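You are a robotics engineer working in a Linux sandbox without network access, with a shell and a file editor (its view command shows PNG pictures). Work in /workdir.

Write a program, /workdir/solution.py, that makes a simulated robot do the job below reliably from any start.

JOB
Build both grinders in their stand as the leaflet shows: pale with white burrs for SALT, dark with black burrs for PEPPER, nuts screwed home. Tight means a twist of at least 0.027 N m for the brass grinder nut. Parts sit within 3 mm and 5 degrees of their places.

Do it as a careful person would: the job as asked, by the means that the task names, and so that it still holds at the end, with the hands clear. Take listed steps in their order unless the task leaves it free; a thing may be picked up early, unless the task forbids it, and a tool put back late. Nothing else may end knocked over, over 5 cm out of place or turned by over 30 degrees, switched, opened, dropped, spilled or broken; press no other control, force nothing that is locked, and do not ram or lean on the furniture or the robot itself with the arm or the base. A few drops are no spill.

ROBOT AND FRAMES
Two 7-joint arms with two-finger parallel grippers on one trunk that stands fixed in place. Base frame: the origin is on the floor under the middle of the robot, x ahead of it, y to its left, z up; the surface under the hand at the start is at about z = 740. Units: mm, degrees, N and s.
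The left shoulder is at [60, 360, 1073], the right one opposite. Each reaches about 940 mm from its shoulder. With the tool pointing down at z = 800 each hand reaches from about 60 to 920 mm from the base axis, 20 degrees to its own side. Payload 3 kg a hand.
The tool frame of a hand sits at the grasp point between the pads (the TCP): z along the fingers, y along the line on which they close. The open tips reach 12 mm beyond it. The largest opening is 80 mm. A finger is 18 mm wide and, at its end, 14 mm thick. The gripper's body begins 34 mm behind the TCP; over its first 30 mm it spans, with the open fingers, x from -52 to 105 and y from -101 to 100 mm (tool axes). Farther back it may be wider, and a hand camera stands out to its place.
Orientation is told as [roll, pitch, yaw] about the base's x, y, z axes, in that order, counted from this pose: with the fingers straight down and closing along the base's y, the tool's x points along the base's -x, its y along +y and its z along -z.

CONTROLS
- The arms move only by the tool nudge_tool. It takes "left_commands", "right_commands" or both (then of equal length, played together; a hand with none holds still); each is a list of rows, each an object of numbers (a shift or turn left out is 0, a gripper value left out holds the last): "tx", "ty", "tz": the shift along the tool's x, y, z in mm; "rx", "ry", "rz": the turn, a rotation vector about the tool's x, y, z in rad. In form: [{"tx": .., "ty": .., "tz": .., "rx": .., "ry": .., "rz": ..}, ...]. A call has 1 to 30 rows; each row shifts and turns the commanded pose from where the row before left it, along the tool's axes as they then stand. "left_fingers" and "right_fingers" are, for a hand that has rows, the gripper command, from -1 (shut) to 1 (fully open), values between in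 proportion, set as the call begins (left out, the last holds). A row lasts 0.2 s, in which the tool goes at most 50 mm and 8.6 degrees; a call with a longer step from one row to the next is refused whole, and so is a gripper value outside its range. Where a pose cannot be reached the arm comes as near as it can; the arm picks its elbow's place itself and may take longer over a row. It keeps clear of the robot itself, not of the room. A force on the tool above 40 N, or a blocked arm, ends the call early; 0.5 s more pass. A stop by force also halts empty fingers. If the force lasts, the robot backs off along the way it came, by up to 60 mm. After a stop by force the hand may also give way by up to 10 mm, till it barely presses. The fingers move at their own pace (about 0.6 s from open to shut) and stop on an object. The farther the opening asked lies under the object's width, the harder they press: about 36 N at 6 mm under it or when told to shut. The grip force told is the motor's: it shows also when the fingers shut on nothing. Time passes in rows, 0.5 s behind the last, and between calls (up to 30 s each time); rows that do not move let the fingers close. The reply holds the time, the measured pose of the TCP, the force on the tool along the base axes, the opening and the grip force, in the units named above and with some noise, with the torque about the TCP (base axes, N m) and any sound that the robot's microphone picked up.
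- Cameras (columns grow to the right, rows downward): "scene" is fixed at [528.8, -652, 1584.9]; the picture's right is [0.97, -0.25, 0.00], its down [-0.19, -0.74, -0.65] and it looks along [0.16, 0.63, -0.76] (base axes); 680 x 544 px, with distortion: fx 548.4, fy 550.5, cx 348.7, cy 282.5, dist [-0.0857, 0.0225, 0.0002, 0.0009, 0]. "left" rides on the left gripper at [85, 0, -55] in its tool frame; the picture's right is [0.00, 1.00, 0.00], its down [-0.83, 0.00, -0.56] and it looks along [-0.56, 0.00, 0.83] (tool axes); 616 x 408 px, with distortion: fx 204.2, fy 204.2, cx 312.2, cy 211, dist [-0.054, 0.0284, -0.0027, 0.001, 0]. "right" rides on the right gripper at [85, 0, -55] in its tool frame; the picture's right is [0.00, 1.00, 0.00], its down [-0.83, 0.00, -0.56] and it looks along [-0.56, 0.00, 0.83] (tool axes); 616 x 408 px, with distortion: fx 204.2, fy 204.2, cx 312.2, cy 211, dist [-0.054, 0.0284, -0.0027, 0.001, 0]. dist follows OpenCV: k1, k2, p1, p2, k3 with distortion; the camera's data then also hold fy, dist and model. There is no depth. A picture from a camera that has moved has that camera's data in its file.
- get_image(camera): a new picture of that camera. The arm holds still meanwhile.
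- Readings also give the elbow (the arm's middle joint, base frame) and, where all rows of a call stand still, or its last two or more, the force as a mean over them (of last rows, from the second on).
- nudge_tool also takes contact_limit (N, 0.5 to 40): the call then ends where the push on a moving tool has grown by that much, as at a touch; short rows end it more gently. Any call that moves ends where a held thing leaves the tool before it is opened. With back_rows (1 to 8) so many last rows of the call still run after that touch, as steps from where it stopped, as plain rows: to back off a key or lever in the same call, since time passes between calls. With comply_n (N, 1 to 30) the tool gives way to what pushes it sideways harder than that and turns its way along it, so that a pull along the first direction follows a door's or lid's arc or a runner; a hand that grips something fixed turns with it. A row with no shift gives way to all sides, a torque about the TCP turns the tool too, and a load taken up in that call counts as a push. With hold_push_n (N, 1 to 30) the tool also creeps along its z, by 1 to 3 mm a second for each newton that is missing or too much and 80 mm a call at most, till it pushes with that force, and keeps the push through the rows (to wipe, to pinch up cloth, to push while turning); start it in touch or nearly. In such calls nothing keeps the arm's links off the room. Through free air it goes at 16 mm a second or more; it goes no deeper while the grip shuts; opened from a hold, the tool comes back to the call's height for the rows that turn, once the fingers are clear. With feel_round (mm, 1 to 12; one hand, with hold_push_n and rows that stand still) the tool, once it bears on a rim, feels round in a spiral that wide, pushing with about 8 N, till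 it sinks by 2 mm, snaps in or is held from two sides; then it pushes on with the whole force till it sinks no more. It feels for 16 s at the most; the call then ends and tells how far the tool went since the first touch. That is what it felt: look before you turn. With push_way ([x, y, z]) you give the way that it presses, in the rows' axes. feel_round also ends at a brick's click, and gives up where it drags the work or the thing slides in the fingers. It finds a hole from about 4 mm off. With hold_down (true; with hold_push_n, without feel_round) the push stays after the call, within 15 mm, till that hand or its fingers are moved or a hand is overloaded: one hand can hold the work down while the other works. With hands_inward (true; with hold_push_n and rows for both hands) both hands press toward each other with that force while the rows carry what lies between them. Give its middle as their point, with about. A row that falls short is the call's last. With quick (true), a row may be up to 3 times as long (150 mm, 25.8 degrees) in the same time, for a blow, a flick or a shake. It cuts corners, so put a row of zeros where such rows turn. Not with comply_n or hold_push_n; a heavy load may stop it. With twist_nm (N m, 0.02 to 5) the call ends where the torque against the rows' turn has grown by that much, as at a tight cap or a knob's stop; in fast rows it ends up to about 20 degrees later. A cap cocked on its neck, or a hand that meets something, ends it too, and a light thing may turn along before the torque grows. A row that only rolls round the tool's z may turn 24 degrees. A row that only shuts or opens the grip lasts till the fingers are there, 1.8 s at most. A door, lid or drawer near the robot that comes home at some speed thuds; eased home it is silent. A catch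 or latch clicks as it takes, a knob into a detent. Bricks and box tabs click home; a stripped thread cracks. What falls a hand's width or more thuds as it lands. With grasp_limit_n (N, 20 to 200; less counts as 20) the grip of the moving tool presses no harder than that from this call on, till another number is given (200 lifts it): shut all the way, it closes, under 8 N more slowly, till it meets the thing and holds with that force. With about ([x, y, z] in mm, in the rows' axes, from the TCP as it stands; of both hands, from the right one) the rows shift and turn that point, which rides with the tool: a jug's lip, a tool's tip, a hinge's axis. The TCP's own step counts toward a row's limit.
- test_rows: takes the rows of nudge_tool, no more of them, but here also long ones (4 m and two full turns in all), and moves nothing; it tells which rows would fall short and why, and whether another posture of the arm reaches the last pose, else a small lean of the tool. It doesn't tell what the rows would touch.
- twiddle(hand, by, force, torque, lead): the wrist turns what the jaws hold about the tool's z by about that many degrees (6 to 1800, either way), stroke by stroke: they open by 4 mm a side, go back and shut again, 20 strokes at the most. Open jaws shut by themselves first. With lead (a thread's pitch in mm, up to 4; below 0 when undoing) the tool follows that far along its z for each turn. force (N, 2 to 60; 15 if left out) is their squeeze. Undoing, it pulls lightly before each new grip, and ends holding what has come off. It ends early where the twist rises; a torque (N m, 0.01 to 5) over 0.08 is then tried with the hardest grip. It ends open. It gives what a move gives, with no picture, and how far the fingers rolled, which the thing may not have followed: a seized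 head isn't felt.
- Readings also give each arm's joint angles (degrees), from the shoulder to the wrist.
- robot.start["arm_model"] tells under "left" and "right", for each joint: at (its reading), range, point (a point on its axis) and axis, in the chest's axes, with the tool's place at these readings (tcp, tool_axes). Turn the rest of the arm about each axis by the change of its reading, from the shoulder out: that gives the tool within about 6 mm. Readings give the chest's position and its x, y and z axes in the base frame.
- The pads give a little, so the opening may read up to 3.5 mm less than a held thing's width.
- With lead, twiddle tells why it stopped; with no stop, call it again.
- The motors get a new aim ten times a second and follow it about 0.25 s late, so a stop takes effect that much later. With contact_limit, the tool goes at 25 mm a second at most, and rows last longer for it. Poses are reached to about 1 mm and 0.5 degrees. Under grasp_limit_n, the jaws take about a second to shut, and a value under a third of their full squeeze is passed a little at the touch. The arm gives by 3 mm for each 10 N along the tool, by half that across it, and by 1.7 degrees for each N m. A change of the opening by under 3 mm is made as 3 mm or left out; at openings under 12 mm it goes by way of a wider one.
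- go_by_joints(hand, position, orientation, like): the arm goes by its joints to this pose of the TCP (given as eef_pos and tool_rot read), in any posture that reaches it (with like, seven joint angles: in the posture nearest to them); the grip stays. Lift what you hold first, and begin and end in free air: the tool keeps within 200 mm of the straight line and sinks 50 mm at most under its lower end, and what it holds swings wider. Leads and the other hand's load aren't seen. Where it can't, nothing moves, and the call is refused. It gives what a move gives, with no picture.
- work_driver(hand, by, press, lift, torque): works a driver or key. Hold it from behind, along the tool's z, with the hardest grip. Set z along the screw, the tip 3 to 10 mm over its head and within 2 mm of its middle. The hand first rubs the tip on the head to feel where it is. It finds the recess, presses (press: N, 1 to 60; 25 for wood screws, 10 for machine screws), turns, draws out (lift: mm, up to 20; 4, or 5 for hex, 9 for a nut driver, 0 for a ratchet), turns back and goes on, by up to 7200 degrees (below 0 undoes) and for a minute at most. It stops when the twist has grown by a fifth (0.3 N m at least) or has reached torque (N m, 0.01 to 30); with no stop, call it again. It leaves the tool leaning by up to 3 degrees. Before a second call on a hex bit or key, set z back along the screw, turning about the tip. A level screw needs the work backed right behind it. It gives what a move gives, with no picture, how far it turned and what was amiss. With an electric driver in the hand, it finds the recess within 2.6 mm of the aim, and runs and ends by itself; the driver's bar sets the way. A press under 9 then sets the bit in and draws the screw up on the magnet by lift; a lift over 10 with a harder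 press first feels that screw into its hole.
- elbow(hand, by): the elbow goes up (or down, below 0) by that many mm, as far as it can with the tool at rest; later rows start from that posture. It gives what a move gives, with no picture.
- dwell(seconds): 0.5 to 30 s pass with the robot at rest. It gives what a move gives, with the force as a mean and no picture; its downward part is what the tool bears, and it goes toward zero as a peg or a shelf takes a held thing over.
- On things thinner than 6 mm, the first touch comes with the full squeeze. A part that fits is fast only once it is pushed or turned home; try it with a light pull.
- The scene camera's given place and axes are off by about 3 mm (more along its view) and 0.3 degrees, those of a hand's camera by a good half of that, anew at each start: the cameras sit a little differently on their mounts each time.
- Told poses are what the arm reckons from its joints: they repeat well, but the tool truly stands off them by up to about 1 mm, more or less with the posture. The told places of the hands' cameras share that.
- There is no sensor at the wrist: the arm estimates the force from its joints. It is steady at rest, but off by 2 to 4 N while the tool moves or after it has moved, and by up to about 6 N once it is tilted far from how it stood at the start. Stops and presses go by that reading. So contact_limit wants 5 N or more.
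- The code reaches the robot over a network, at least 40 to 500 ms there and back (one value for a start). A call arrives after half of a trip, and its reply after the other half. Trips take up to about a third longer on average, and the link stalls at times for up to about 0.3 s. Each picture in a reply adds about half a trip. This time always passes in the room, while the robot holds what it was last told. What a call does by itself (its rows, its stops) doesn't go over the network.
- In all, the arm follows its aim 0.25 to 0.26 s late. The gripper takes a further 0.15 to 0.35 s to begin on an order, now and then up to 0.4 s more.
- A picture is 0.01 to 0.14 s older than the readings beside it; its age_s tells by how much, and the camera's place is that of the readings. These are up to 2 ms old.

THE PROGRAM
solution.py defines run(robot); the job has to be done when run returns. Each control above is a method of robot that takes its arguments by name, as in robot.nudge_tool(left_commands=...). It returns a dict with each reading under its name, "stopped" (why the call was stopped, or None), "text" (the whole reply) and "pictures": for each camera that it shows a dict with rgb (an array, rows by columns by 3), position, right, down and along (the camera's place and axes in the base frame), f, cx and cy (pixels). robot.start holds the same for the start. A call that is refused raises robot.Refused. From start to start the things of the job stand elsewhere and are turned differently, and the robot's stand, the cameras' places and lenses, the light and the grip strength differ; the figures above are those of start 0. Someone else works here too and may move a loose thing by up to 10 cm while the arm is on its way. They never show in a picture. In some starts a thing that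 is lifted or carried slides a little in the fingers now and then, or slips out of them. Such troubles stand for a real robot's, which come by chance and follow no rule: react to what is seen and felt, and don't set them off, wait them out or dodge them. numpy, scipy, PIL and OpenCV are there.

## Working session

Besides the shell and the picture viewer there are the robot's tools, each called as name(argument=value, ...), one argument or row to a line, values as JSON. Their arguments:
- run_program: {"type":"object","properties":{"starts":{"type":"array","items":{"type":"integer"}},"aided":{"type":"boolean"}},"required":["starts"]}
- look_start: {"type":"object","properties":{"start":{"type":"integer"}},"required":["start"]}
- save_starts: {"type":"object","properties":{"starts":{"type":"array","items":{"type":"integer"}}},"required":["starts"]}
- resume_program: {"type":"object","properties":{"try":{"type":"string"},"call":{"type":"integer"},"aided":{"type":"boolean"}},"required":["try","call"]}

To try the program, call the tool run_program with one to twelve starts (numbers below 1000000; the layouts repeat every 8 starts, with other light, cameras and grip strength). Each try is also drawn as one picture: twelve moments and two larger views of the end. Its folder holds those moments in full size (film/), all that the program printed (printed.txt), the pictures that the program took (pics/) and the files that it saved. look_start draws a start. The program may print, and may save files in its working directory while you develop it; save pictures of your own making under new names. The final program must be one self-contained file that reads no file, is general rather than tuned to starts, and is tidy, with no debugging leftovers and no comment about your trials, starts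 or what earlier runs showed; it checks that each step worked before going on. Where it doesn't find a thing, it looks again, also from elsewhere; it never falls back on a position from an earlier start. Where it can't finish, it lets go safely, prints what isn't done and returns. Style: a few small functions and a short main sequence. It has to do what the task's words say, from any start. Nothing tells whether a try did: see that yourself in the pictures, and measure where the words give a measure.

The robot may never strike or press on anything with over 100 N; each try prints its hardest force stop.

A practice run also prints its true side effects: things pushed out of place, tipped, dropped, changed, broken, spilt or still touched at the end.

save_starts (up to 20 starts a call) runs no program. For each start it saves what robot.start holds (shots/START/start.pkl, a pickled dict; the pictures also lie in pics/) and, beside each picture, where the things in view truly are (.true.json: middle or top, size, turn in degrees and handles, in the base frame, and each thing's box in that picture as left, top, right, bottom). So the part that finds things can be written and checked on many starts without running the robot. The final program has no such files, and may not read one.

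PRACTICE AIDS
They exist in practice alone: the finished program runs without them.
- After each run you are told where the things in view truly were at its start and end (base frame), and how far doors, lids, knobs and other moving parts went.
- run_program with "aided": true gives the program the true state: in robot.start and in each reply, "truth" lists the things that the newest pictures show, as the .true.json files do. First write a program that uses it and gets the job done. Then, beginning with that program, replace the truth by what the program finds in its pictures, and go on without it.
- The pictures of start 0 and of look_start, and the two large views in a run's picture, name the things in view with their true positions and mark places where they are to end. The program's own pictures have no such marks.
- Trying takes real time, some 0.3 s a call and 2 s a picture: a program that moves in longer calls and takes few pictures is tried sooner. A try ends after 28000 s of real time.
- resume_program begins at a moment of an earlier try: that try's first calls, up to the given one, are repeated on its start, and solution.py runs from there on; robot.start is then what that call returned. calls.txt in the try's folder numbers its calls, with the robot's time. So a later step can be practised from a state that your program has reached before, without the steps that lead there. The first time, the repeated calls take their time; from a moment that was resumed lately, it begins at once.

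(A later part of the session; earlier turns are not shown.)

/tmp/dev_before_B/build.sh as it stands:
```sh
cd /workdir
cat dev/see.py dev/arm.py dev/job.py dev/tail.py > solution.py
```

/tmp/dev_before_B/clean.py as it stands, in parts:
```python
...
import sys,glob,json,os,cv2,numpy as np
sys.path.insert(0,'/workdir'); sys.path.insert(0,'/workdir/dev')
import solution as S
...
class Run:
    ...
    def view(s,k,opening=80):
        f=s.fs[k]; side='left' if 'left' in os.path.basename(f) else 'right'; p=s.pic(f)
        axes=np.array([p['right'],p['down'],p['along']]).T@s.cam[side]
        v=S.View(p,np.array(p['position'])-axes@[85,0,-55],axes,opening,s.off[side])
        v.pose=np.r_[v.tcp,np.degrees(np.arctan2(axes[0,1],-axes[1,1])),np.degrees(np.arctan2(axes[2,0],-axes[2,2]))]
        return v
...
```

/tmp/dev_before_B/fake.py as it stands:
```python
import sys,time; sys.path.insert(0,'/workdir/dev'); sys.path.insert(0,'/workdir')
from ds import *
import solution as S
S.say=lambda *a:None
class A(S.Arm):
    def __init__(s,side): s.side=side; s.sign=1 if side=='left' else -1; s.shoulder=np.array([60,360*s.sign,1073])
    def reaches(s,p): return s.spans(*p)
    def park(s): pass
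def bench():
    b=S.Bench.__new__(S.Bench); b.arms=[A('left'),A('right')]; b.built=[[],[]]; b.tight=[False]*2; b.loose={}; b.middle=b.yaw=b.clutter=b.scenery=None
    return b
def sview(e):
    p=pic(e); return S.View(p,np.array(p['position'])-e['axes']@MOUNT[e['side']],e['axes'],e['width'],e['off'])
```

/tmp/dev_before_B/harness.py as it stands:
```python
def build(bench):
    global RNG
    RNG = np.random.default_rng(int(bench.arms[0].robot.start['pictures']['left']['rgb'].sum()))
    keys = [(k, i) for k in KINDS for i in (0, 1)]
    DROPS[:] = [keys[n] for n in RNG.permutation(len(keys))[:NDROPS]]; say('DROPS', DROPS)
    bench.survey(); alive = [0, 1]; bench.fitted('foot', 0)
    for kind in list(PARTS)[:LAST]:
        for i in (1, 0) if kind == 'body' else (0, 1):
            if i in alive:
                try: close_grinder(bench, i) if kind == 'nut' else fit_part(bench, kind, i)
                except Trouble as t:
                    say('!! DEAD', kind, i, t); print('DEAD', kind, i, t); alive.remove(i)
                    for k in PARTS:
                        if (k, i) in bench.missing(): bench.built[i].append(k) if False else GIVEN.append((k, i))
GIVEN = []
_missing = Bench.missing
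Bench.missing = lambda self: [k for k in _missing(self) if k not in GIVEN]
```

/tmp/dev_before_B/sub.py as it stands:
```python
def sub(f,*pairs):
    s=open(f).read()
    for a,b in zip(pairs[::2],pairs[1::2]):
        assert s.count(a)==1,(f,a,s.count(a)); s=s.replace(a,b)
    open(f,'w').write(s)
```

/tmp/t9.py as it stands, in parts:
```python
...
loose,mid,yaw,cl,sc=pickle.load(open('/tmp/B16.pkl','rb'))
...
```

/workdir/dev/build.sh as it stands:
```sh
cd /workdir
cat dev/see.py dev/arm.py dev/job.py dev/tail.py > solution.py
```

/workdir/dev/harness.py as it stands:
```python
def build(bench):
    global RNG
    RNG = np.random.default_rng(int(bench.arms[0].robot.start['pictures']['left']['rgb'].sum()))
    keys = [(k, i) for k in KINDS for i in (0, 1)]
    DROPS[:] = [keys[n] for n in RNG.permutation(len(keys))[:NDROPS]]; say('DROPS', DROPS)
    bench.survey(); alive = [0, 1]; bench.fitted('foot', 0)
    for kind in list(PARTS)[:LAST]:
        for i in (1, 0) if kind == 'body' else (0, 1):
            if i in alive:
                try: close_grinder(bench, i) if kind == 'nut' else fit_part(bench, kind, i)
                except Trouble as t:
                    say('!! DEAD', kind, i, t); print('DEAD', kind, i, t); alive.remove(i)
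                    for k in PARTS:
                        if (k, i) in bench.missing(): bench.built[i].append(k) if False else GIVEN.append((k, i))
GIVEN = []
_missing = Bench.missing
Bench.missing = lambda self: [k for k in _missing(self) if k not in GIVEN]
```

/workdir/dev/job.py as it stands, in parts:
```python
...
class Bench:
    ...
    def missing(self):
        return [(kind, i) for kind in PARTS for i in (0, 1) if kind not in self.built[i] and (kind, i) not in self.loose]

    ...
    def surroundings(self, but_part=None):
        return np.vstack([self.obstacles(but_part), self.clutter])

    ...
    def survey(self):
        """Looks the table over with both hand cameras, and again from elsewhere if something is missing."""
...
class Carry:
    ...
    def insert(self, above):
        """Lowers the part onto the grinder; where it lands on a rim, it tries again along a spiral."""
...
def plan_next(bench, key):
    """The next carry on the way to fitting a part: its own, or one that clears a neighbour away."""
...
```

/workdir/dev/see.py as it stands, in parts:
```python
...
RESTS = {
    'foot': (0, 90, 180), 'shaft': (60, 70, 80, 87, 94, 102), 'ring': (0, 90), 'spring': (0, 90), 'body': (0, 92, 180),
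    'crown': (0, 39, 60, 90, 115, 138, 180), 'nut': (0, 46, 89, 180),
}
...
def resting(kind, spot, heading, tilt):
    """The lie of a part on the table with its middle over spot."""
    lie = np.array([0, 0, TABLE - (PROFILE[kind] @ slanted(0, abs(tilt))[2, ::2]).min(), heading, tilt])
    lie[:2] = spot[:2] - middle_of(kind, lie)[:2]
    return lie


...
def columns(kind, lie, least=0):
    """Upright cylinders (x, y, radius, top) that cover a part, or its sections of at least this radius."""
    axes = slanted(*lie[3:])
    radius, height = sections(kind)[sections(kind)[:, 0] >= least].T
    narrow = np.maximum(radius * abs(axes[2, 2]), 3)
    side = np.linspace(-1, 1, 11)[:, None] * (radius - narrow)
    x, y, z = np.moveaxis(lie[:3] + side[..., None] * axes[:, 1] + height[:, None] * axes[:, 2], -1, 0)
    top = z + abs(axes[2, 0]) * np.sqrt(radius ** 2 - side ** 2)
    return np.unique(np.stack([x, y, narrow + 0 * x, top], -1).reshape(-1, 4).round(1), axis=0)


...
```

run_program(
  starts=[47,51,53],
  aided=true,
)

```text
start 47: the program crashed; ended at 346 s after 220 calls; force stops 0; side effects: none; picture: runs/035_start47/film.png
truly, at the start (base frame, mm): grinder stand middle [790.0, -44.0, 751.0], turned -77.0 degrees; grinder foot middle [630.0, 120.0, 751.0], turned -88.0 degrees; white burr shaft middle [889.0, -323.0, 818.0], turned -72.0 degrees; white burr ring middle [690.0, 238.0, 749.0], turned -98.0 degrees; grinder spring middle [818.0, 222.0, 751.0], turned -63.0 degrees; pale grinder body middle [854.0, 316.0, 785.0], turned -95.0 degrees; pale grinder crown middle [772.0, 286.0, 759.0], turned -116.0 degrees; grinder foot middle [641.0, -142.0, 751.0], turned -78.0 degrees; black burr shaft middle [867.0, -257.0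, 818.0], turned -72.0 degrees; black burr ring middle [684.0, -215.0, 749.0], turned -123.0 degrees; grinder spring middle [800.0, -206.0, 751.0], turned -69.0 degrees; dark grinder body middle [890.0, 216.0, 785.0], turned -102.0 degrees; dark grinder crown middle [778.0, -263.0, 759.0], turned -84.0 degrees; brass grinder nut middle [660.0, 312.0, 748.0], turned -126.0 degrees; brass grinder nut middle [625.0, -257.0, 748.0], turned -96.0 degrees
truly, at the end (base frame, mm): grinder stand middle [790.0, -44.0, 751.0], turned -77.0 degrees; grinder foot middle [630.0, 120.0, 751.0], turned -88.0 degrees; white burr shaft middle [889.0, -323.0, 818.0], turned -72.0 degrees; white burr ring middle [690.0, 238.0, 749.0], turned -98.0 degrees; grinder spring middle [818.0, 222.0, 751.0], turned -63.0 degrees; pale grinder body middle [854.0, 316.0, 785.0], turned -95.0 degrees; pale grinder crown middle [772.0, 286.0, 759.0], turned -116.0 degrees; grinder foot middle [779.0, 5.0, 765.0], turned -53.0 degrees; black burr shaft middle [867.0, -257.0, 818.0], turned -72.0 degrees; grinder spring middle [800.0, -206.0, 751.0], turned -69.0 degrees; dark grinder body middle [890.0, 216.0, 785.0], turned -102.0 degrees; dark grinder crown middle [778.0, -263.0, 759.0], turned -84.0 degrees; brass grinder nut middle [660.0, 312.0, 748.0], turned -126.0 degrees; brass grinder nut middle [625.0, -257.0, 748.0], turned -96.0 degrees; shaft block middle [878.0, -290.0, 749.0], turned -72.0 degrees; drying rack arm middle [761.0, 528.0, 760.0], turned -90.0 degrees
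truly, parts that move: pizza box lid flap turns from 90 (shut) to 0 (open) degrees: 0 at the start, 0 to 0 on the way, 0 at the end
solution.py:121: RuntimeWarning: invalid value encountered in sqrt
  top = z + abs(axes[2, 0]) * np.sqrt(radius ** 2 - side ** 2)
solution.py:344: RuntimeWarning: invalid value encountered in cast
  for x, y, radius, _ in np.int32((obstacles + (-GRID[0, 0, 0], -GRID[0, 0, 1], margin, 0)) / CELL + 0.5).tolist():
solution.py:351: RuntimeWarning: invalid value encountered in divide
  return np.prod([cv2.filter2D(plan[tint], -1, mask / mask.sum()).clip(0) for mask, tint in patches], axis=0)
Traceback (most recent call last):
  File "solution.py", line 1285, in run
    build(bench)
    ~~~~~^^^^^^^
  File "solution.py", line 1277, in build
    fit_part(bench, kind, i)
    ~~~~~~~~^^^^^^^^^^^^^^^^
  File "solution.py", line 1168, in fit_part
    carry.carry_out()
    ~~~~~~~~~~~~~~~^^
  File "solution.py", line 1031, in carry_out
    self.pick()
    ~~~~~~~~~^^
  File "solution.py", line 931, in pick
    arm.move(shifted(self.take, z=clear), 25)
    ~~~~~~~~^^^^^^^^^^^^^^^^^^^^^^^^^^^^^^^^^
  File "solution.py", line 620, in move
    self.play(self.rows([goal], step) + [{}], **options)
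              ~~~~~~~~~^^^^^^^^^^^^^^
  File "solution.py", line 598, in rows
    count = int(max(np.linalg.norm((goal - last)[:3]) / step, np.linalg.norm((goal - last)[3:]) / swing)) + 1
            ~~~^^^^^^^^^^^^^^^^^^^^^^^^^^^^^^^^^^^^^^^^^^^^^^^^^^^^^^^^^^^^^^^^^^^^^^^^^^^^^^^^^^^^^^^^^^
ValueError: cannot convert float NaN to integer

start 51: the program ran to its end; ended at 613 s after 300 calls; force stops 0; side effects: none; picture: runs/035_start51/film.png
truly, at the start (base frame, mm): grinder stand middle [751.0, -5.0, 751.0], turned -72.0 degrees; grinder foot middle [624.0, 141.0, 751.0], turned -111.0 degrees; white burr shaft middle [899.0, -242.0, 818.0], turned -93.0 degrees; white burr ring middle [716.0, 293.0, 749.0], turned -110.0 degrees; grinder spring middle [682.0, 161.0, 751.0], turned -93.0 degrees; pale grinder body middle [941.0, 271.0, 785.0], turned -58.0 degrees; pale grinder crown middle [844.0, 216.0, 759.0], turned -83.0 degrees; grinder foot middle [628.0, -90.0, 751.0], turned -111.0 degrees; black burr shaft middle [903.0, -172.0, 818.0], turned -93.0 degrees; black burr ring middle [696.0, -254.0, 749.0], turned -89.0 degrees; grinder spring middle [719.0, -210.0, 751.0], turned -71.0 degrees; dark grinder body middle [892.0, 138.0, 785.0], turned -107.0 degrees; dark grinder crown middle [801.0, -259.0, 759.0], turned -85.0 degrees; brass grinder nut middle [686.0, 369.0, 748.0], turned -111.0 degrees; brass grinder nut middle [738.0, -390.0, 748.0], turned -79.0 degrees; drying rack arm middle [761.0, 528.0, 760.0], turned -90.0 degrees
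truly, at the end (base frame, mm): grinder stand middle [751.0, -5.0, 751.0], turned -72.0 degrees; grinder foot middle [632.0, 59.0, 751.0], turned -111.0 degrees; white burr shaft middle [899.0, -242.0, 818.0], turned -93.0 degrees; white burr ring middle [716.0, 293.0, 749.0], turned -110.0 degrees; grinder spring middle [682.0, 161.0, 751.0], turned -93.0 degrees; pale grinder body middle [941.0, 271.0, 785.0], turned -58.0 degrees; pale grinder crown middle [844.0, 216.0, 759.0], turned -83.0 degrees; grinder foot middle [628.0, -90.0, 751.0], turned -111.0 degrees; black burr shaft middle [903.0, -172.0, 818.0], turned -93.0 degrees; black burr ring middle [696.0, -254.0, 749.0], turned -89.0 degrees; grinder spring middle [719.0, -210.0, 751.0], turned -71.0 degrees; dark grinder body middle [892.0, 138.0, 785.0], turned -107.0 degrees; dark grinder crown middle [801.0, -259.0, 759.0], turned -85.0 degrees; brass grinder nut middle [686.0, 369.0, 748.0], turned -111.0 degrees; brass grinder nut middle [738.0, -390.0, 748.0], turned -79.0 degrees; drying rack arm middle [761.0, 528.0, 760.0], turned -90.0 degrees
truly, parts that move: pizza box lid flap turns from 90 (shut) to 0 (open) degrees: 0 at the start, 0 to 0 on the way, 0 at the end
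solution.py:121: RuntimeWarning: invalid value encountered in sqrt
  top = z + abs(axes[2, 0]) * np.sqrt(radius ** 2 - side ** 2)
solution.py:344: RuntimeWarning: invalid value encountered in cast
  for x, y, radius, _ in np.int32((obstacles + (-GRID[0, 0, 0], -GRID[0, 0, 1], margin, 0)) / CELL + 0.5).tolist():
The foot for SALT: a part has been moved
solution.py:351: RuntimeWarning: invalid value encountered in divide
  return np.prod([cv2.filter2D(plan[tint], -1, mask / mask.sum()).clip(0) for mask, tint in patches], axis=0)
Stopped: the foot for SALT is not in sight
SALT: foot not fitted, shaft not fitted, ring not fitted, spring not fitted, body not fitted, crown not fitted, nut not fitted, nut not tight
PEPPER: foot not fitted, shaft not fitted, ring not fitted, spring not fitted, body not fitted, crown not fitted, nut not fitted, nut not tight

start 53: the program crashed; ended at 263 s after 153 calls; force stops 0; side effects: none; picture: runs/035_start53/film.png
truly, at the start (base frame, mm): grinder stand middle [751.0, -7.0, 751.0], turned -69.0 degrees; grinder foot middle [638.0, 165.0, 751.0], turned -82.0 degrees; white burr shaft middle [882.0, -197.0, 818.0], turned -94.0 degrees; white burr ring middle [620.0, 236.0, 749.0], turned -115.0 degrees; grinder spring middle [793.0, 160.0, 751.0], turned -57.0 degrees; pale grinder body middle [861.0, 341.0, 785.0], turned -113.0 degrees; pale grinder crown middle [763.0, 289.0, 759.0], turned -73.0 degrees; grinder foot middle [624.0, -183.0, 751.0], turned -105.0 degrees; black burr shaft middle [887.0, -127.0, 818.0], turned -94.0 degrees; black burr ring middle [800.0, -182.0, 749.0], turned -104.0 degrees; grinder spring middle [718.0, -186.0, 751.0], turned -82.0 degrees; dark grinder body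 middle [859.0, 238.0, 785.0], turned -100.0 degrees; dark grinder crown middle [762.0, -290.0, 759.0], turned -97.0 degrees; brass grinder nut middle [725.0, 222.0, 748.0], turned -81.0 degrees; brass grinder nut middle [799.0, -387.0, 748.0], turned -89.0 degrees; shaft block middle [885.0, -162.0, 749.0], turned -94.0 degrees
truly, at the end (base frame, mm): grinder stand middle [751.0, -7.0, 751.0], turned -69.0 degrees; grinder foot middle [734.0, 41.0, 765.0], turned -79.0 degrees; white burr shaft middle [882.0, -197.0, 818.0], turned -94.0 degrees; white burr ring middle [620.0, 236.0, 749.0], turned -115.0 degrees; grinder spring middle [793.0, 160.0, 751.0], turned -57.0 degrees; pale grinder body middle [861.0, 341.0, 785.0], turned -113.0 degrees; pale grinder crown middle [763.0, 289.0, 759.0], turned -73.0 degrees; grinder foot middle [770.0, -54.0, 765.0], turned -99.0 degrees; black burr shaft middle [887.0, -127.0, 818.0], turned -94.0 degrees; black burr ring middle [800.0, -182.0, 749.0], turned -104.0 degrees; grinder spring middle [718.0, -186.0, 751.0], turned -82.0 degrees; dark grinder body middle [859.0, 238.0, 785.0], turned -100.0 degrees; dark grinder crown middle [762.0, -290.0, 759.0], turned -97.0 degrees; brass grinder nut middle [725.0, 222.0, 748.0], turned -81.0 degrees; brass grinder nut middle [799.0, -387.0, 748.0], turned -89.0 degrees; shaft block middle [885.0, -162.0, 749.0], turned -94.0 degrees
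truly, parts that move: pizza box lid flap turns from 90 (shut) to 0 (open) degrees: 0 at the start, 0 to 0 on the way, 0 at the end
solution.py:121: RuntimeWarning: invalid value encountered in sqrt
  top = z + abs(axes[2, 0]) * np.sqrt(radius ** 2 - side ** 2)
solution.py:344: RuntimeWarning: invalid value encountered in cast
  for x, y, radius, _ in np.int32((obstacles + (-GRID[0, 0, 0], -GRID[0, 0, 1], margin, 0)) / CELL + 0.5).tolist():
Traceback (most recent call last):
  File "solution.py", line 1285, in run
    build(bench)
    ~~~~~^^^^^^^
  File "solution.py", line 1277, in build
    fit_part(bench, kind, i)
    ~~~~~~~~^^^^^^^^^^^^^^^^
  File "solution.py", line 1168, in fit_part
    carry.carry_out()
    ~~~~~~~~~~~~~~~^^
  File "solution.py", line 1031, in carry_out
    self.pick()
    ~~~~~~~~~^^
  File "solution.py", line 931, in pick
    arm.move(shifted(self.take, z=clear), 25)
    ~~~~~~~~^^^^^^^^^^^^^^^^^^^^^^^^^^^^^^^^^
  File "solution.py", line 620, in move
    self.play(self.rows([goal], step) + [{}], **options)
              ~~~~~~~~~^^^^^^^^^^^^^^
  File "solution.py", line 598, in rows
    count = int(max(np.linalg.norm((goal - last)[:3]) / step, np.linalg.norm((goal - last)[3:]) / swing)) + 1
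            ~~~^^^^^^^^^^^^^^^^^^^^^^^^^^^^^^^^^^^^^^^^^^^^^^^^^^^^^^^^^^^^^^^^^^^^^^^^^^^^^^^^^^^^^^^^^^
ValueError: cannot convert float NaN to integer
```

```bash
cd /workdir && python - <<'EOF'
import sys; sys.path.insert(0,'/workdir/dev')
from sub import sub
sub('dev/see.py','* (radius - narrow)','* (radius - narrow).clip(0)')
EOF
sh dev/build.sh; cat /tmp/t9.py | head -60; cat > dev/smoke.py <<'EOF'
import sys,warnings; sys.path.insert(0,'/workdir/dev')
warnings.simplefilter('error',RuntimeWarning)
from fake import *
import clean
S.note_survey=lambda *a:None
for run in sys.argv[1:] or ['035_start47']:
    R=clean.Run(run); n0=len([f for f in R.fs if os.path.basename(f).startswith('000_')])
    b=bench(); b.overview=lambda *a:[R.view(k) for k in range(n0,n0+12)]; b.survey(); print(run,'missing',b.missing())
    for kind in S.PARTS:
        for i in ((1,0) if kind=='body' else (0,1)):
            c=S.plan_next(b,(kind,i)); assert c and c.key==(kind,i),(kind,i); assert np.isfinite(b.surroundings()).all()
            del b.loose[kind,i]; b.built[i].append(kind)
    for kind in S.PARTS:
        for tilt in S.RESTS[kind]: assert np.isfinite(S.columns(kind,S.resting(kind,np.array([700.,0]),30,tilt))).all()
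print('ok')
EOF
time python dev/smoke.py 035_start47 035_start51
```

```text
import sys; sys.path.insert(0,'/workdir/dev')
from fake import *
kind,tilt,ys=sys.argv[1],int(sys.argv[2]),eval(sys.argv[3])
loose,mid,yaw,cl,sc=pickle.load(open('/tmp/B16.pkl','rb'))
for x in eval(sys.argv[4]):
  for y in ys:
    s=''
    for h in range(0,360,20):
        b=bench(); b.middle,b.yaw,b.clutter=mid,yaw,np.array([[0,0,1,1.]])
        b.built=[list(S.PARTS)[:list(S.PARTS).index(kind)] for i in (0,1)]
        b.loose={(kind,0):S.resting(kind,np.array([x,y]),h,tilt)}
        s+='+' if any(True for arm in b.arms for _ in S.grasps(b,arm,(kind,0))) else '.'
    print(kind,x,y,s,flush=True)
035_start47 missing []
035_start51 missing []
ok
real	0m17.658s
user	0m17.444s
sys	0m0.439s
```

run_program(
  starts=[47,51,53],
  aided=true,
)

```text
start 47: the program ran to its end; ended at 1356 s after 697 calls; force stops 0; side effects: none; picture: runs/036_start47/film.png
truly, at the start (base frame, mm): grinder stand middle [790.0, -44.0, 751.0], turned -77.0 degrees; grinder foot middle [630.0, 120.0, 751.0], turned -88.0 degrees; white burr shaft middle [889.0, -323.0, 818.0], turned -72.0 degrees; white burr ring middle [690.0, 238.0, 749.0], turned -98.0 degrees; grinder spring middle [818.0, 222.0, 751.0], turned -63.0 degrees; pale grinder body middle [854.0, 316.0, 785.0], turned -95.0 degrees; pale grinder crown middle [772.0, 286.0, 759.0], turned -116.0 degrees; grinder foot middle [641.0, -142.0, 751.0], turned -78.0 degrees; black burr shaft middle [867.0, -257.0, 818.0], turned -72.0 degrees; black burr ring middle [684.0, -215.0, 749.0], turned -123.0 degrees; grinder spring middle [800.0, -206.0, 751.0], turned -69.0 degrees; dark grinder body middle [890.0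, 216.0, 785.0], turned -102.0 degrees; dark grinder crown middle [778.0, -263.0, 759.0], turned -84.0 degrees; brass grinder nut middle [660.0, 312.0, 748.0], turned -126.0 degrees; brass grinder nut middle [625.0, -257.0, 748.0], turned -96.0 degrees
truly, at the end (base frame, mm): grinder stand middle [790.0, -45.0, 751.0], turned -77.0 degrees; grinder foot middle [779.0, 5.0, 765.0], turned -88.0 degrees; pale grinder body middle [779.0, 4.0, 815.0], turned -117.0 degrees; pale grinder crown middle [779.0, 4.0, 872.0], turned -133.0 degrees; grinder foot middle [802.0, -94.0, 765.0], turned -46.0 degrees; black burr shaft middle [803.0, -94.0, 830.0], turned -63.0 degrees; dark grinder body middle [803.0, -94.0, 815.0], turned -117.0 degrees; dark grinder crown middle [803.0, -94.0, 872.0], turned -58.0 degrees; brass grinder nut middle [779.0, 4.0, 901.0], turned -152.0 degrees; brass grinder nut middle [803.0, -94.0, 901.0], turned -92.0 degrees; drying rack arm middle [761.0, 528.0, 760.0], turned -90.0 degrees; pizza box lid flap middle [780.0, -592.0, 741.0], turned to 0.0 degrees (shut 90.0, open 0.0); shaft block middle [878.0, -289.0, 749.0], turned -72.0 degrees; pizza box left lid wing middle [672.0, -701.0, 741.0], turned to 0.0 degrees (shut 90.0, open 0.0); pizza box lid middle [780.0, -704.0, 741.0], turned to 0.0 degrees (shut 90.0, open 0.0)
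truly, parts that move: pizza box lid flap turns from 90 (shut) to 0 (open) degrees: 0 at the start, 0 to 0 on the way, 0 at the end; pizza box left lid wing turns from 90 (shut) to 0 (open) degrees: 0 at the start, 0 to 0 on the way, 0 at the end; pizza box lid turns from 90 (shut) to 0 (open) degrees: 0 at the start, 0 to 0 on the way, 0 at the end
The spring for PEPPER: a part has been moved
SALT: built
PEPPER: built

start 51: the program ran to its end; ended at 1472 s after 705 calls; force stops 0; side effects: none; picture: runs/036_start51/film.png
truly, at the start (base frame, mm): grinder stand middle [751.0, -5.0, 751.0], turned -72.0 degrees; grinder foot middle [624.0, 141.0, 751.0], turned -111.0 degrees; white burr shaft middle [899.0, -242.0, 818.0], turned -93.0 degrees; white burr ring middle [716.0, 293.0, 749.0], turned -110.0 degrees; grinder spring middle [682.0, 161.0, 751.0], turned -93.0 degrees; pale grinder body middle [941.0, 271.0, 785.0], turned -58.0 degrees; pale grinder crown middle [844.0, 216.0, 759.0], turned -83.0 degrees; grinder foot middle [628.0, -90.0, 751.0], turned -111.0 degrees; black burr shaft middle [903.0, -172.0, 818.0], turned -93.0 degrees; black burr ring middle [696.0, -254.0, 749.0], turned -89.0 degrees; grinder spring middle [719.0, -210.0, 751.0], turned -71.0 degrees; dark grinder body middle [892.0, 138.0, 785.0], turned -107.0 degrees; dark grinder crown middle [801.0, -259.0, 759.0], turned -85.0 degrees; brass grinder nut middle [686.0, 369.0, 748.0], turned -111.0 degrees; brass grinder nut middle [738.0, -390.0, 748.0], turned -79.0 degrees; drying rack arm middle [761.0, 528.0, 760.0], turned -90.0 degrees
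truly, at the end (base frame, mm): grinder stand middle [752.0, -5.0, 751.0], turned -72.0 degrees; grinder foot middle [737.0, 44.0, 765.0], turned -113.0 degrees; pale grinder body middle [738.0, 44.0, 815.0], turned -77.0 degrees; pale grinder crown middle [737.0, 44.0, 872.0], turned -97.0 degrees; grinder foot middle [767.0, -51.0, 765.0], turned -102.0 degrees; black burr shaft middle [768.0, -51.0, 831.0], turned -54.0 degrees; dark grinder body middle [768.0, -51.0, 815.0], turned -62.0 degrees; dark grinder crown middle [768.0, -50.0, 872.0], turned -50.0 degrees; brass grinder nut middle [737.0, 44.0, 901.0], turned -133.0 degrees; brass grinder nut middle [768.0, -50.0, 901.0], turned -52.0 degrees; drying rack arm middle [761.0, 528.0, 760.0], turned -90.0 degrees; drying rack arm middle [761.0, 573.0, 760.0], turned -90.0 degrees; pizza box lid flap middle [780.0, -592.0, 741.0], turned to 0.0 degrees (shut 90.0, open 0.0); dowel rest middle [765.0, 640.0, 750.0], turned -90.0 degrees; pizza box left lid wing middle [673.0, -700.0, 741.0], turned to 0.0 degrees (shut 90.0, open 0.0); pizza box lid middle [780.0, -704.0, 741.0], turned to 0.0 degrees (shut 90.0, open 0.0)
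truly, parts that move: pizza box lid flap turns from 90 (shut) to 0 (open) degrees: 0 at the start, 0 to 0 on the way, 0 at the end; pizza box lid turns from 90 (shut) to 0 (open) degrees: 0 at the start, 0 to 0 on the way, 0 at the end; pizza box left lid wing turns from 90 (shut) to 0 (open) degrees: 0 at the start, 0 to 0 on the way, 0 at the end
The nut for SALT: a part has been moved
SALT: built
PEPPER: built

start 53: the program ran to its end; ended at 1407 s after 613 calls; force stops 0; side effects: none; picture: runs/036_start53/film.png
truly, at the start (base frame, mm): grinder stand middle [751.0, -7.0, 751.0], turned -69.0 degrees; grinder foot middle [638.0, 165.0, 751.0], turned -82.0 degrees; white burr shaft middle [882.0, -197.0, 818.0], turned -94.0 degrees; white burr ring middle [620.0, 236.0, 749.0], turned -115.0 degrees; grinder spring middle [793.0, 160.0, 751.0], turned -57.0 degrees; pale grinder body middle [861.0, 341.0, 785.0], turned -113.0 degrees; pale grinder crown middle [763.0, 289.0, 759.0], turned -73.0 degrees; grinder foot middle [624.0, -183.0, 751.0], turned -105.0 degrees; black burr shaft middle [887.0, -127.0, 818.0], turned -94.0 degrees; black burr ring middle [800.0, -182.0, 749.0], turned -104.0 degrees; grinder spring middle [718.0, -186.0, 751.0], turned -82.0 degrees; dark grinder body middle [859.0, 238.0, 785.0], turned -100.0 degrees; dark grinder crown middle [762.0, -290.0, 759.0], turned -97.0 degrees; brass grinder nut middle [725.0, 222.0, 748.0], turned -81.0 degrees; brass grinder nut middle [799.0, -387.0, 748.0], turned -89.0 degrees; shaft block middle [885.0, -162.0, 749.0], turned -94.0 degrees
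truly, at the end (base frame, mm): grinder stand middle [752.0, -7.0, 751.0], turned -69.0 degrees; grinder foot middle [734.0, 40.0, 765.0], turned -79.0 degrees; pale grinder body middle [734.0, 39.0, 815.0], turned -137.0 degrees; pale grinder crown middle [734.0, 39.0, 872.0], turned -100.0 degrees; grinder foot middle [769.0, -54.0, 765.0], turned -89.0 degrees; black burr shaft middle [770.0, -54.0, 830.0], turned -63.0 degrees; dark grinder body middle [770.0, -54.0, 815.0], turned -82.0 degrees; dark grinder crown middle [770.0, -54.0, 872.0], turned -58.0 degrees; brass grinder nut middle [734.0, 39.0, 901.0], turned -106.0 degrees; drying rack arm middle [761.0, 528.0, 760.0], turned -90.0 degrees; drying rack arm middle [761.0, 573.0, 760.0], turned -90.0 degrees; drying rack arm middle [761.0, 618.0, 760.0], turned -90.0 degrees; pizza box lid flap middle [780.0, -592.0, 741.0], turned to 0.0 degrees (shut 90.0, open 0.0); drying rack arm middle [761.0, 663.0, 760.0], turned -90.0 degrees; dowel rest middle [765.0, 640.0, 750.0], turned -90.0 degrees; pizza box left lid wing middle [672.0, -701.0, 741.0], turned to 0.0 degrees (shut 90.0, open 0.0)
truly, parts that move: pizza box lid flap turns from 90 (shut) to 0 (open) degrees: 0 at the start, 0 to 0 on the way, 0 at the end; pizza box left lid wing turns from 90 (shut) to 0 (open) degrees: 0 at the start, 0 to 0 on the way, 0 at the end
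SALT: built
PEPPER: built
```

```bash
cd /workdir; for s in 47 51 53; do echo == $s; grep -E '!!|INSPECT' runs/036_start$s/dev.txt | cut -c1-200; grep -E 'PLAN|push' runs/036_start$s/dev.txt | awk '{ if ($2=="PLAN") printf "\n%s %s %s:", $1,$3,$4; else printf " %s",$3 }'; echo; grep -E 'nut at' runs/036_start$s/dev.txt; done
```

```text
== 47
153    watch q 0.49 w 7.7 slid -2.8 !! SLID err [-1.3 -0.1 -3. ] t1
196    watch q 0.46 w 6.0 slid -2.2 !! SLID err [-1.7  0.6 -1.7] t0
281    watch q 0.55 w 32.0 slid -11.5 !! SLID err [-0.7  0.2  0.6] t1
364 !! TROUBLE a part has been moved
462    INSPECT ('crown', 1) [ 716.5 -193.   759.5] [0. 0.] q 0.52 views 6 err [-0.5  1.   0.5] true tilt 0
505    INSPECT ('spring', 1) [ 799.5 -205.2  751. ] [0. 0.] q 0.50 views 6 err [-0.5  0.8  0. ] true tilt 0

45 ('foot', 0): 0.1
92 ('foot', 1): 0.5
134 ('shaft', 0): -2.5
173 ('shaft', 1): -2.1
216 ('ring', 0): -4.8
260 ('ring', 1): -3.7
308 ('spring', 0): -4.1
357 ('spring', 1):
505 ('spring', 1): -4.3
557 ('body', 1): 0.1
604 ('body', 0): 0.3
649 ('crown', 0): -1.2 -0.3
702 ('crown', 1): -5.2 -0.2
757 ('nut', 0): 0.3
1063 ('nut', 1): -0.1
1038      nut at 892.438890251875
1330      nut at 892.53539768125
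== 51
299      !! sound heard: thud
354      !! sound heard: thud
718    low q 0.06 w 35.6 err [27.2 70.4  0.5] t0 !! OFF
718 !! TROUBLE a part has been moved
809    INSPECT ('nut', 0) [660.  300.1 748.5] [0. 0.] q 0.55 views 6 err [-0.   0.1  0.5] true tilt 0

53 ('foot', 0): -0.0
108 ('foot', 1): 3.5 -0.1
162 ('shaft', 0): 0.2
210 ('shaft', 1): 0.2
262 ('ring', 0): -4.8
315 ('ring', 1): -3.5
368 ('spring', 0): -3.6
424 ('spring', 1): -4.3
477 ('body', 1): -0.1
531 ('body', 0): 0.2
582 ('crown', 0): -0.9 0.2
648 ('crown', 1): -2.3 0.2
713 ('nut', 0):
809 ('nut', 0): -0.2
1140 ('nut', 1): -0.3
1113      nut at 892.957500433125
1443      nut at 893.21396999375
== 53

56 ('foot', 0): 0.1
112 ('foot', 1): -0.1
161 ('shaft', 0): -0.1
211 ('shaft', 1): 0.5
266 ('ring', 0): -3.7
324 ('ring', 1): -4.7
383 ('spring', 0): -1.9
441 ('spring', 1): -4.3
503 ('body', 1): 0.1
557 ('body', 0): 0.0
604 ('crown', 0): -1.3 -0.0
666 ('crown', 1): -4.0 0.3
728 ('nut', 0): -0.3
1066 ('nut', 1): -0.3
1037      nut at 892.88566080625
1377      nut at 893.126611875
```

View /workdir/runs/036_start53/film.png

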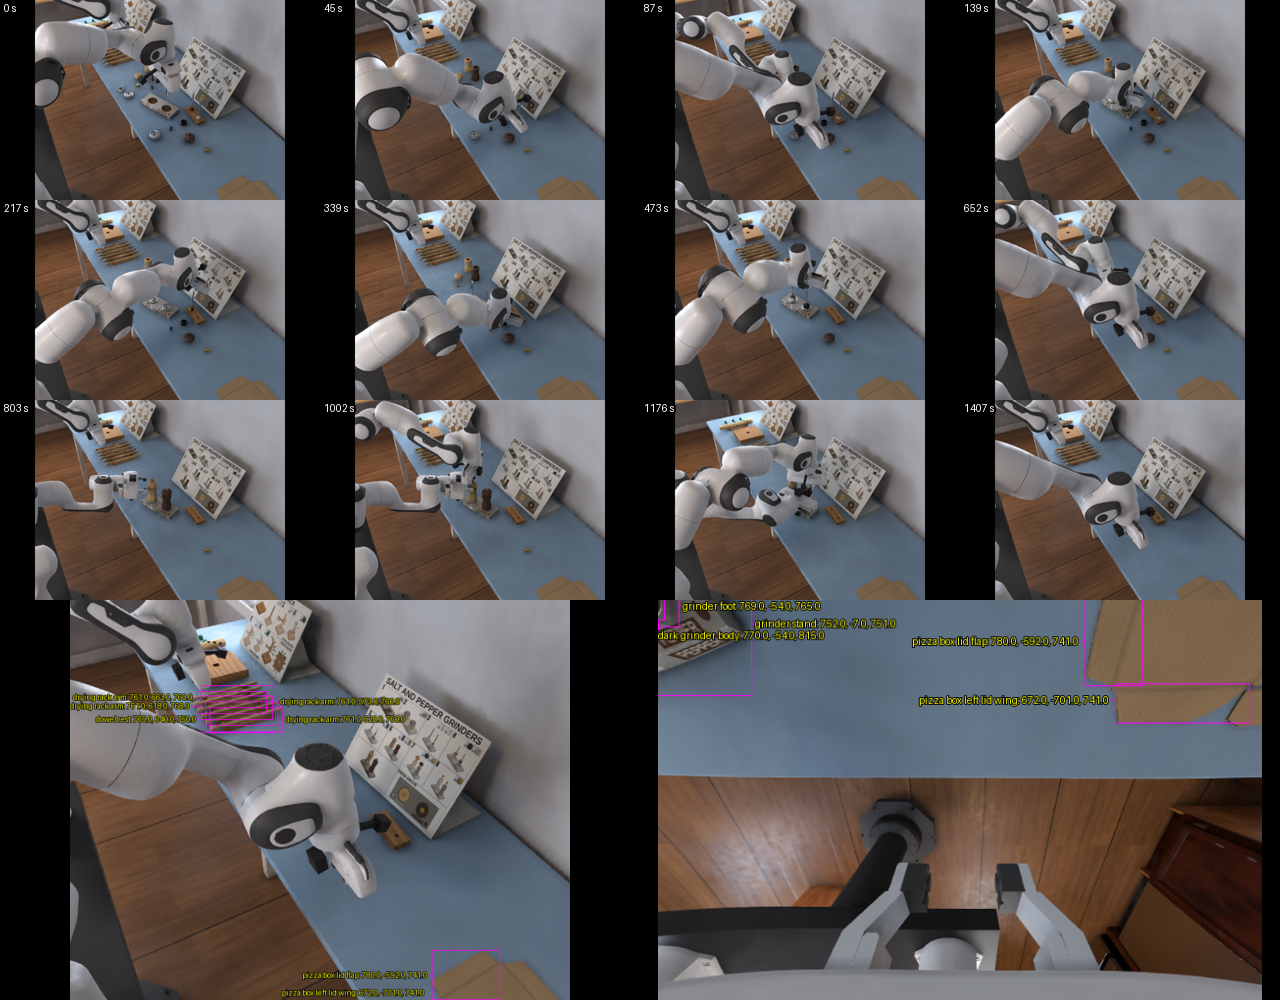

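```bash
cd /workdir && sh dev/build.sh && cat dev/harness.py >> solution.py && echo "KINDS = ['shaft']; NDROPS = 2; LAST = 2" >> solution.py && python -c "import solution"
```

```text
(no output)
```

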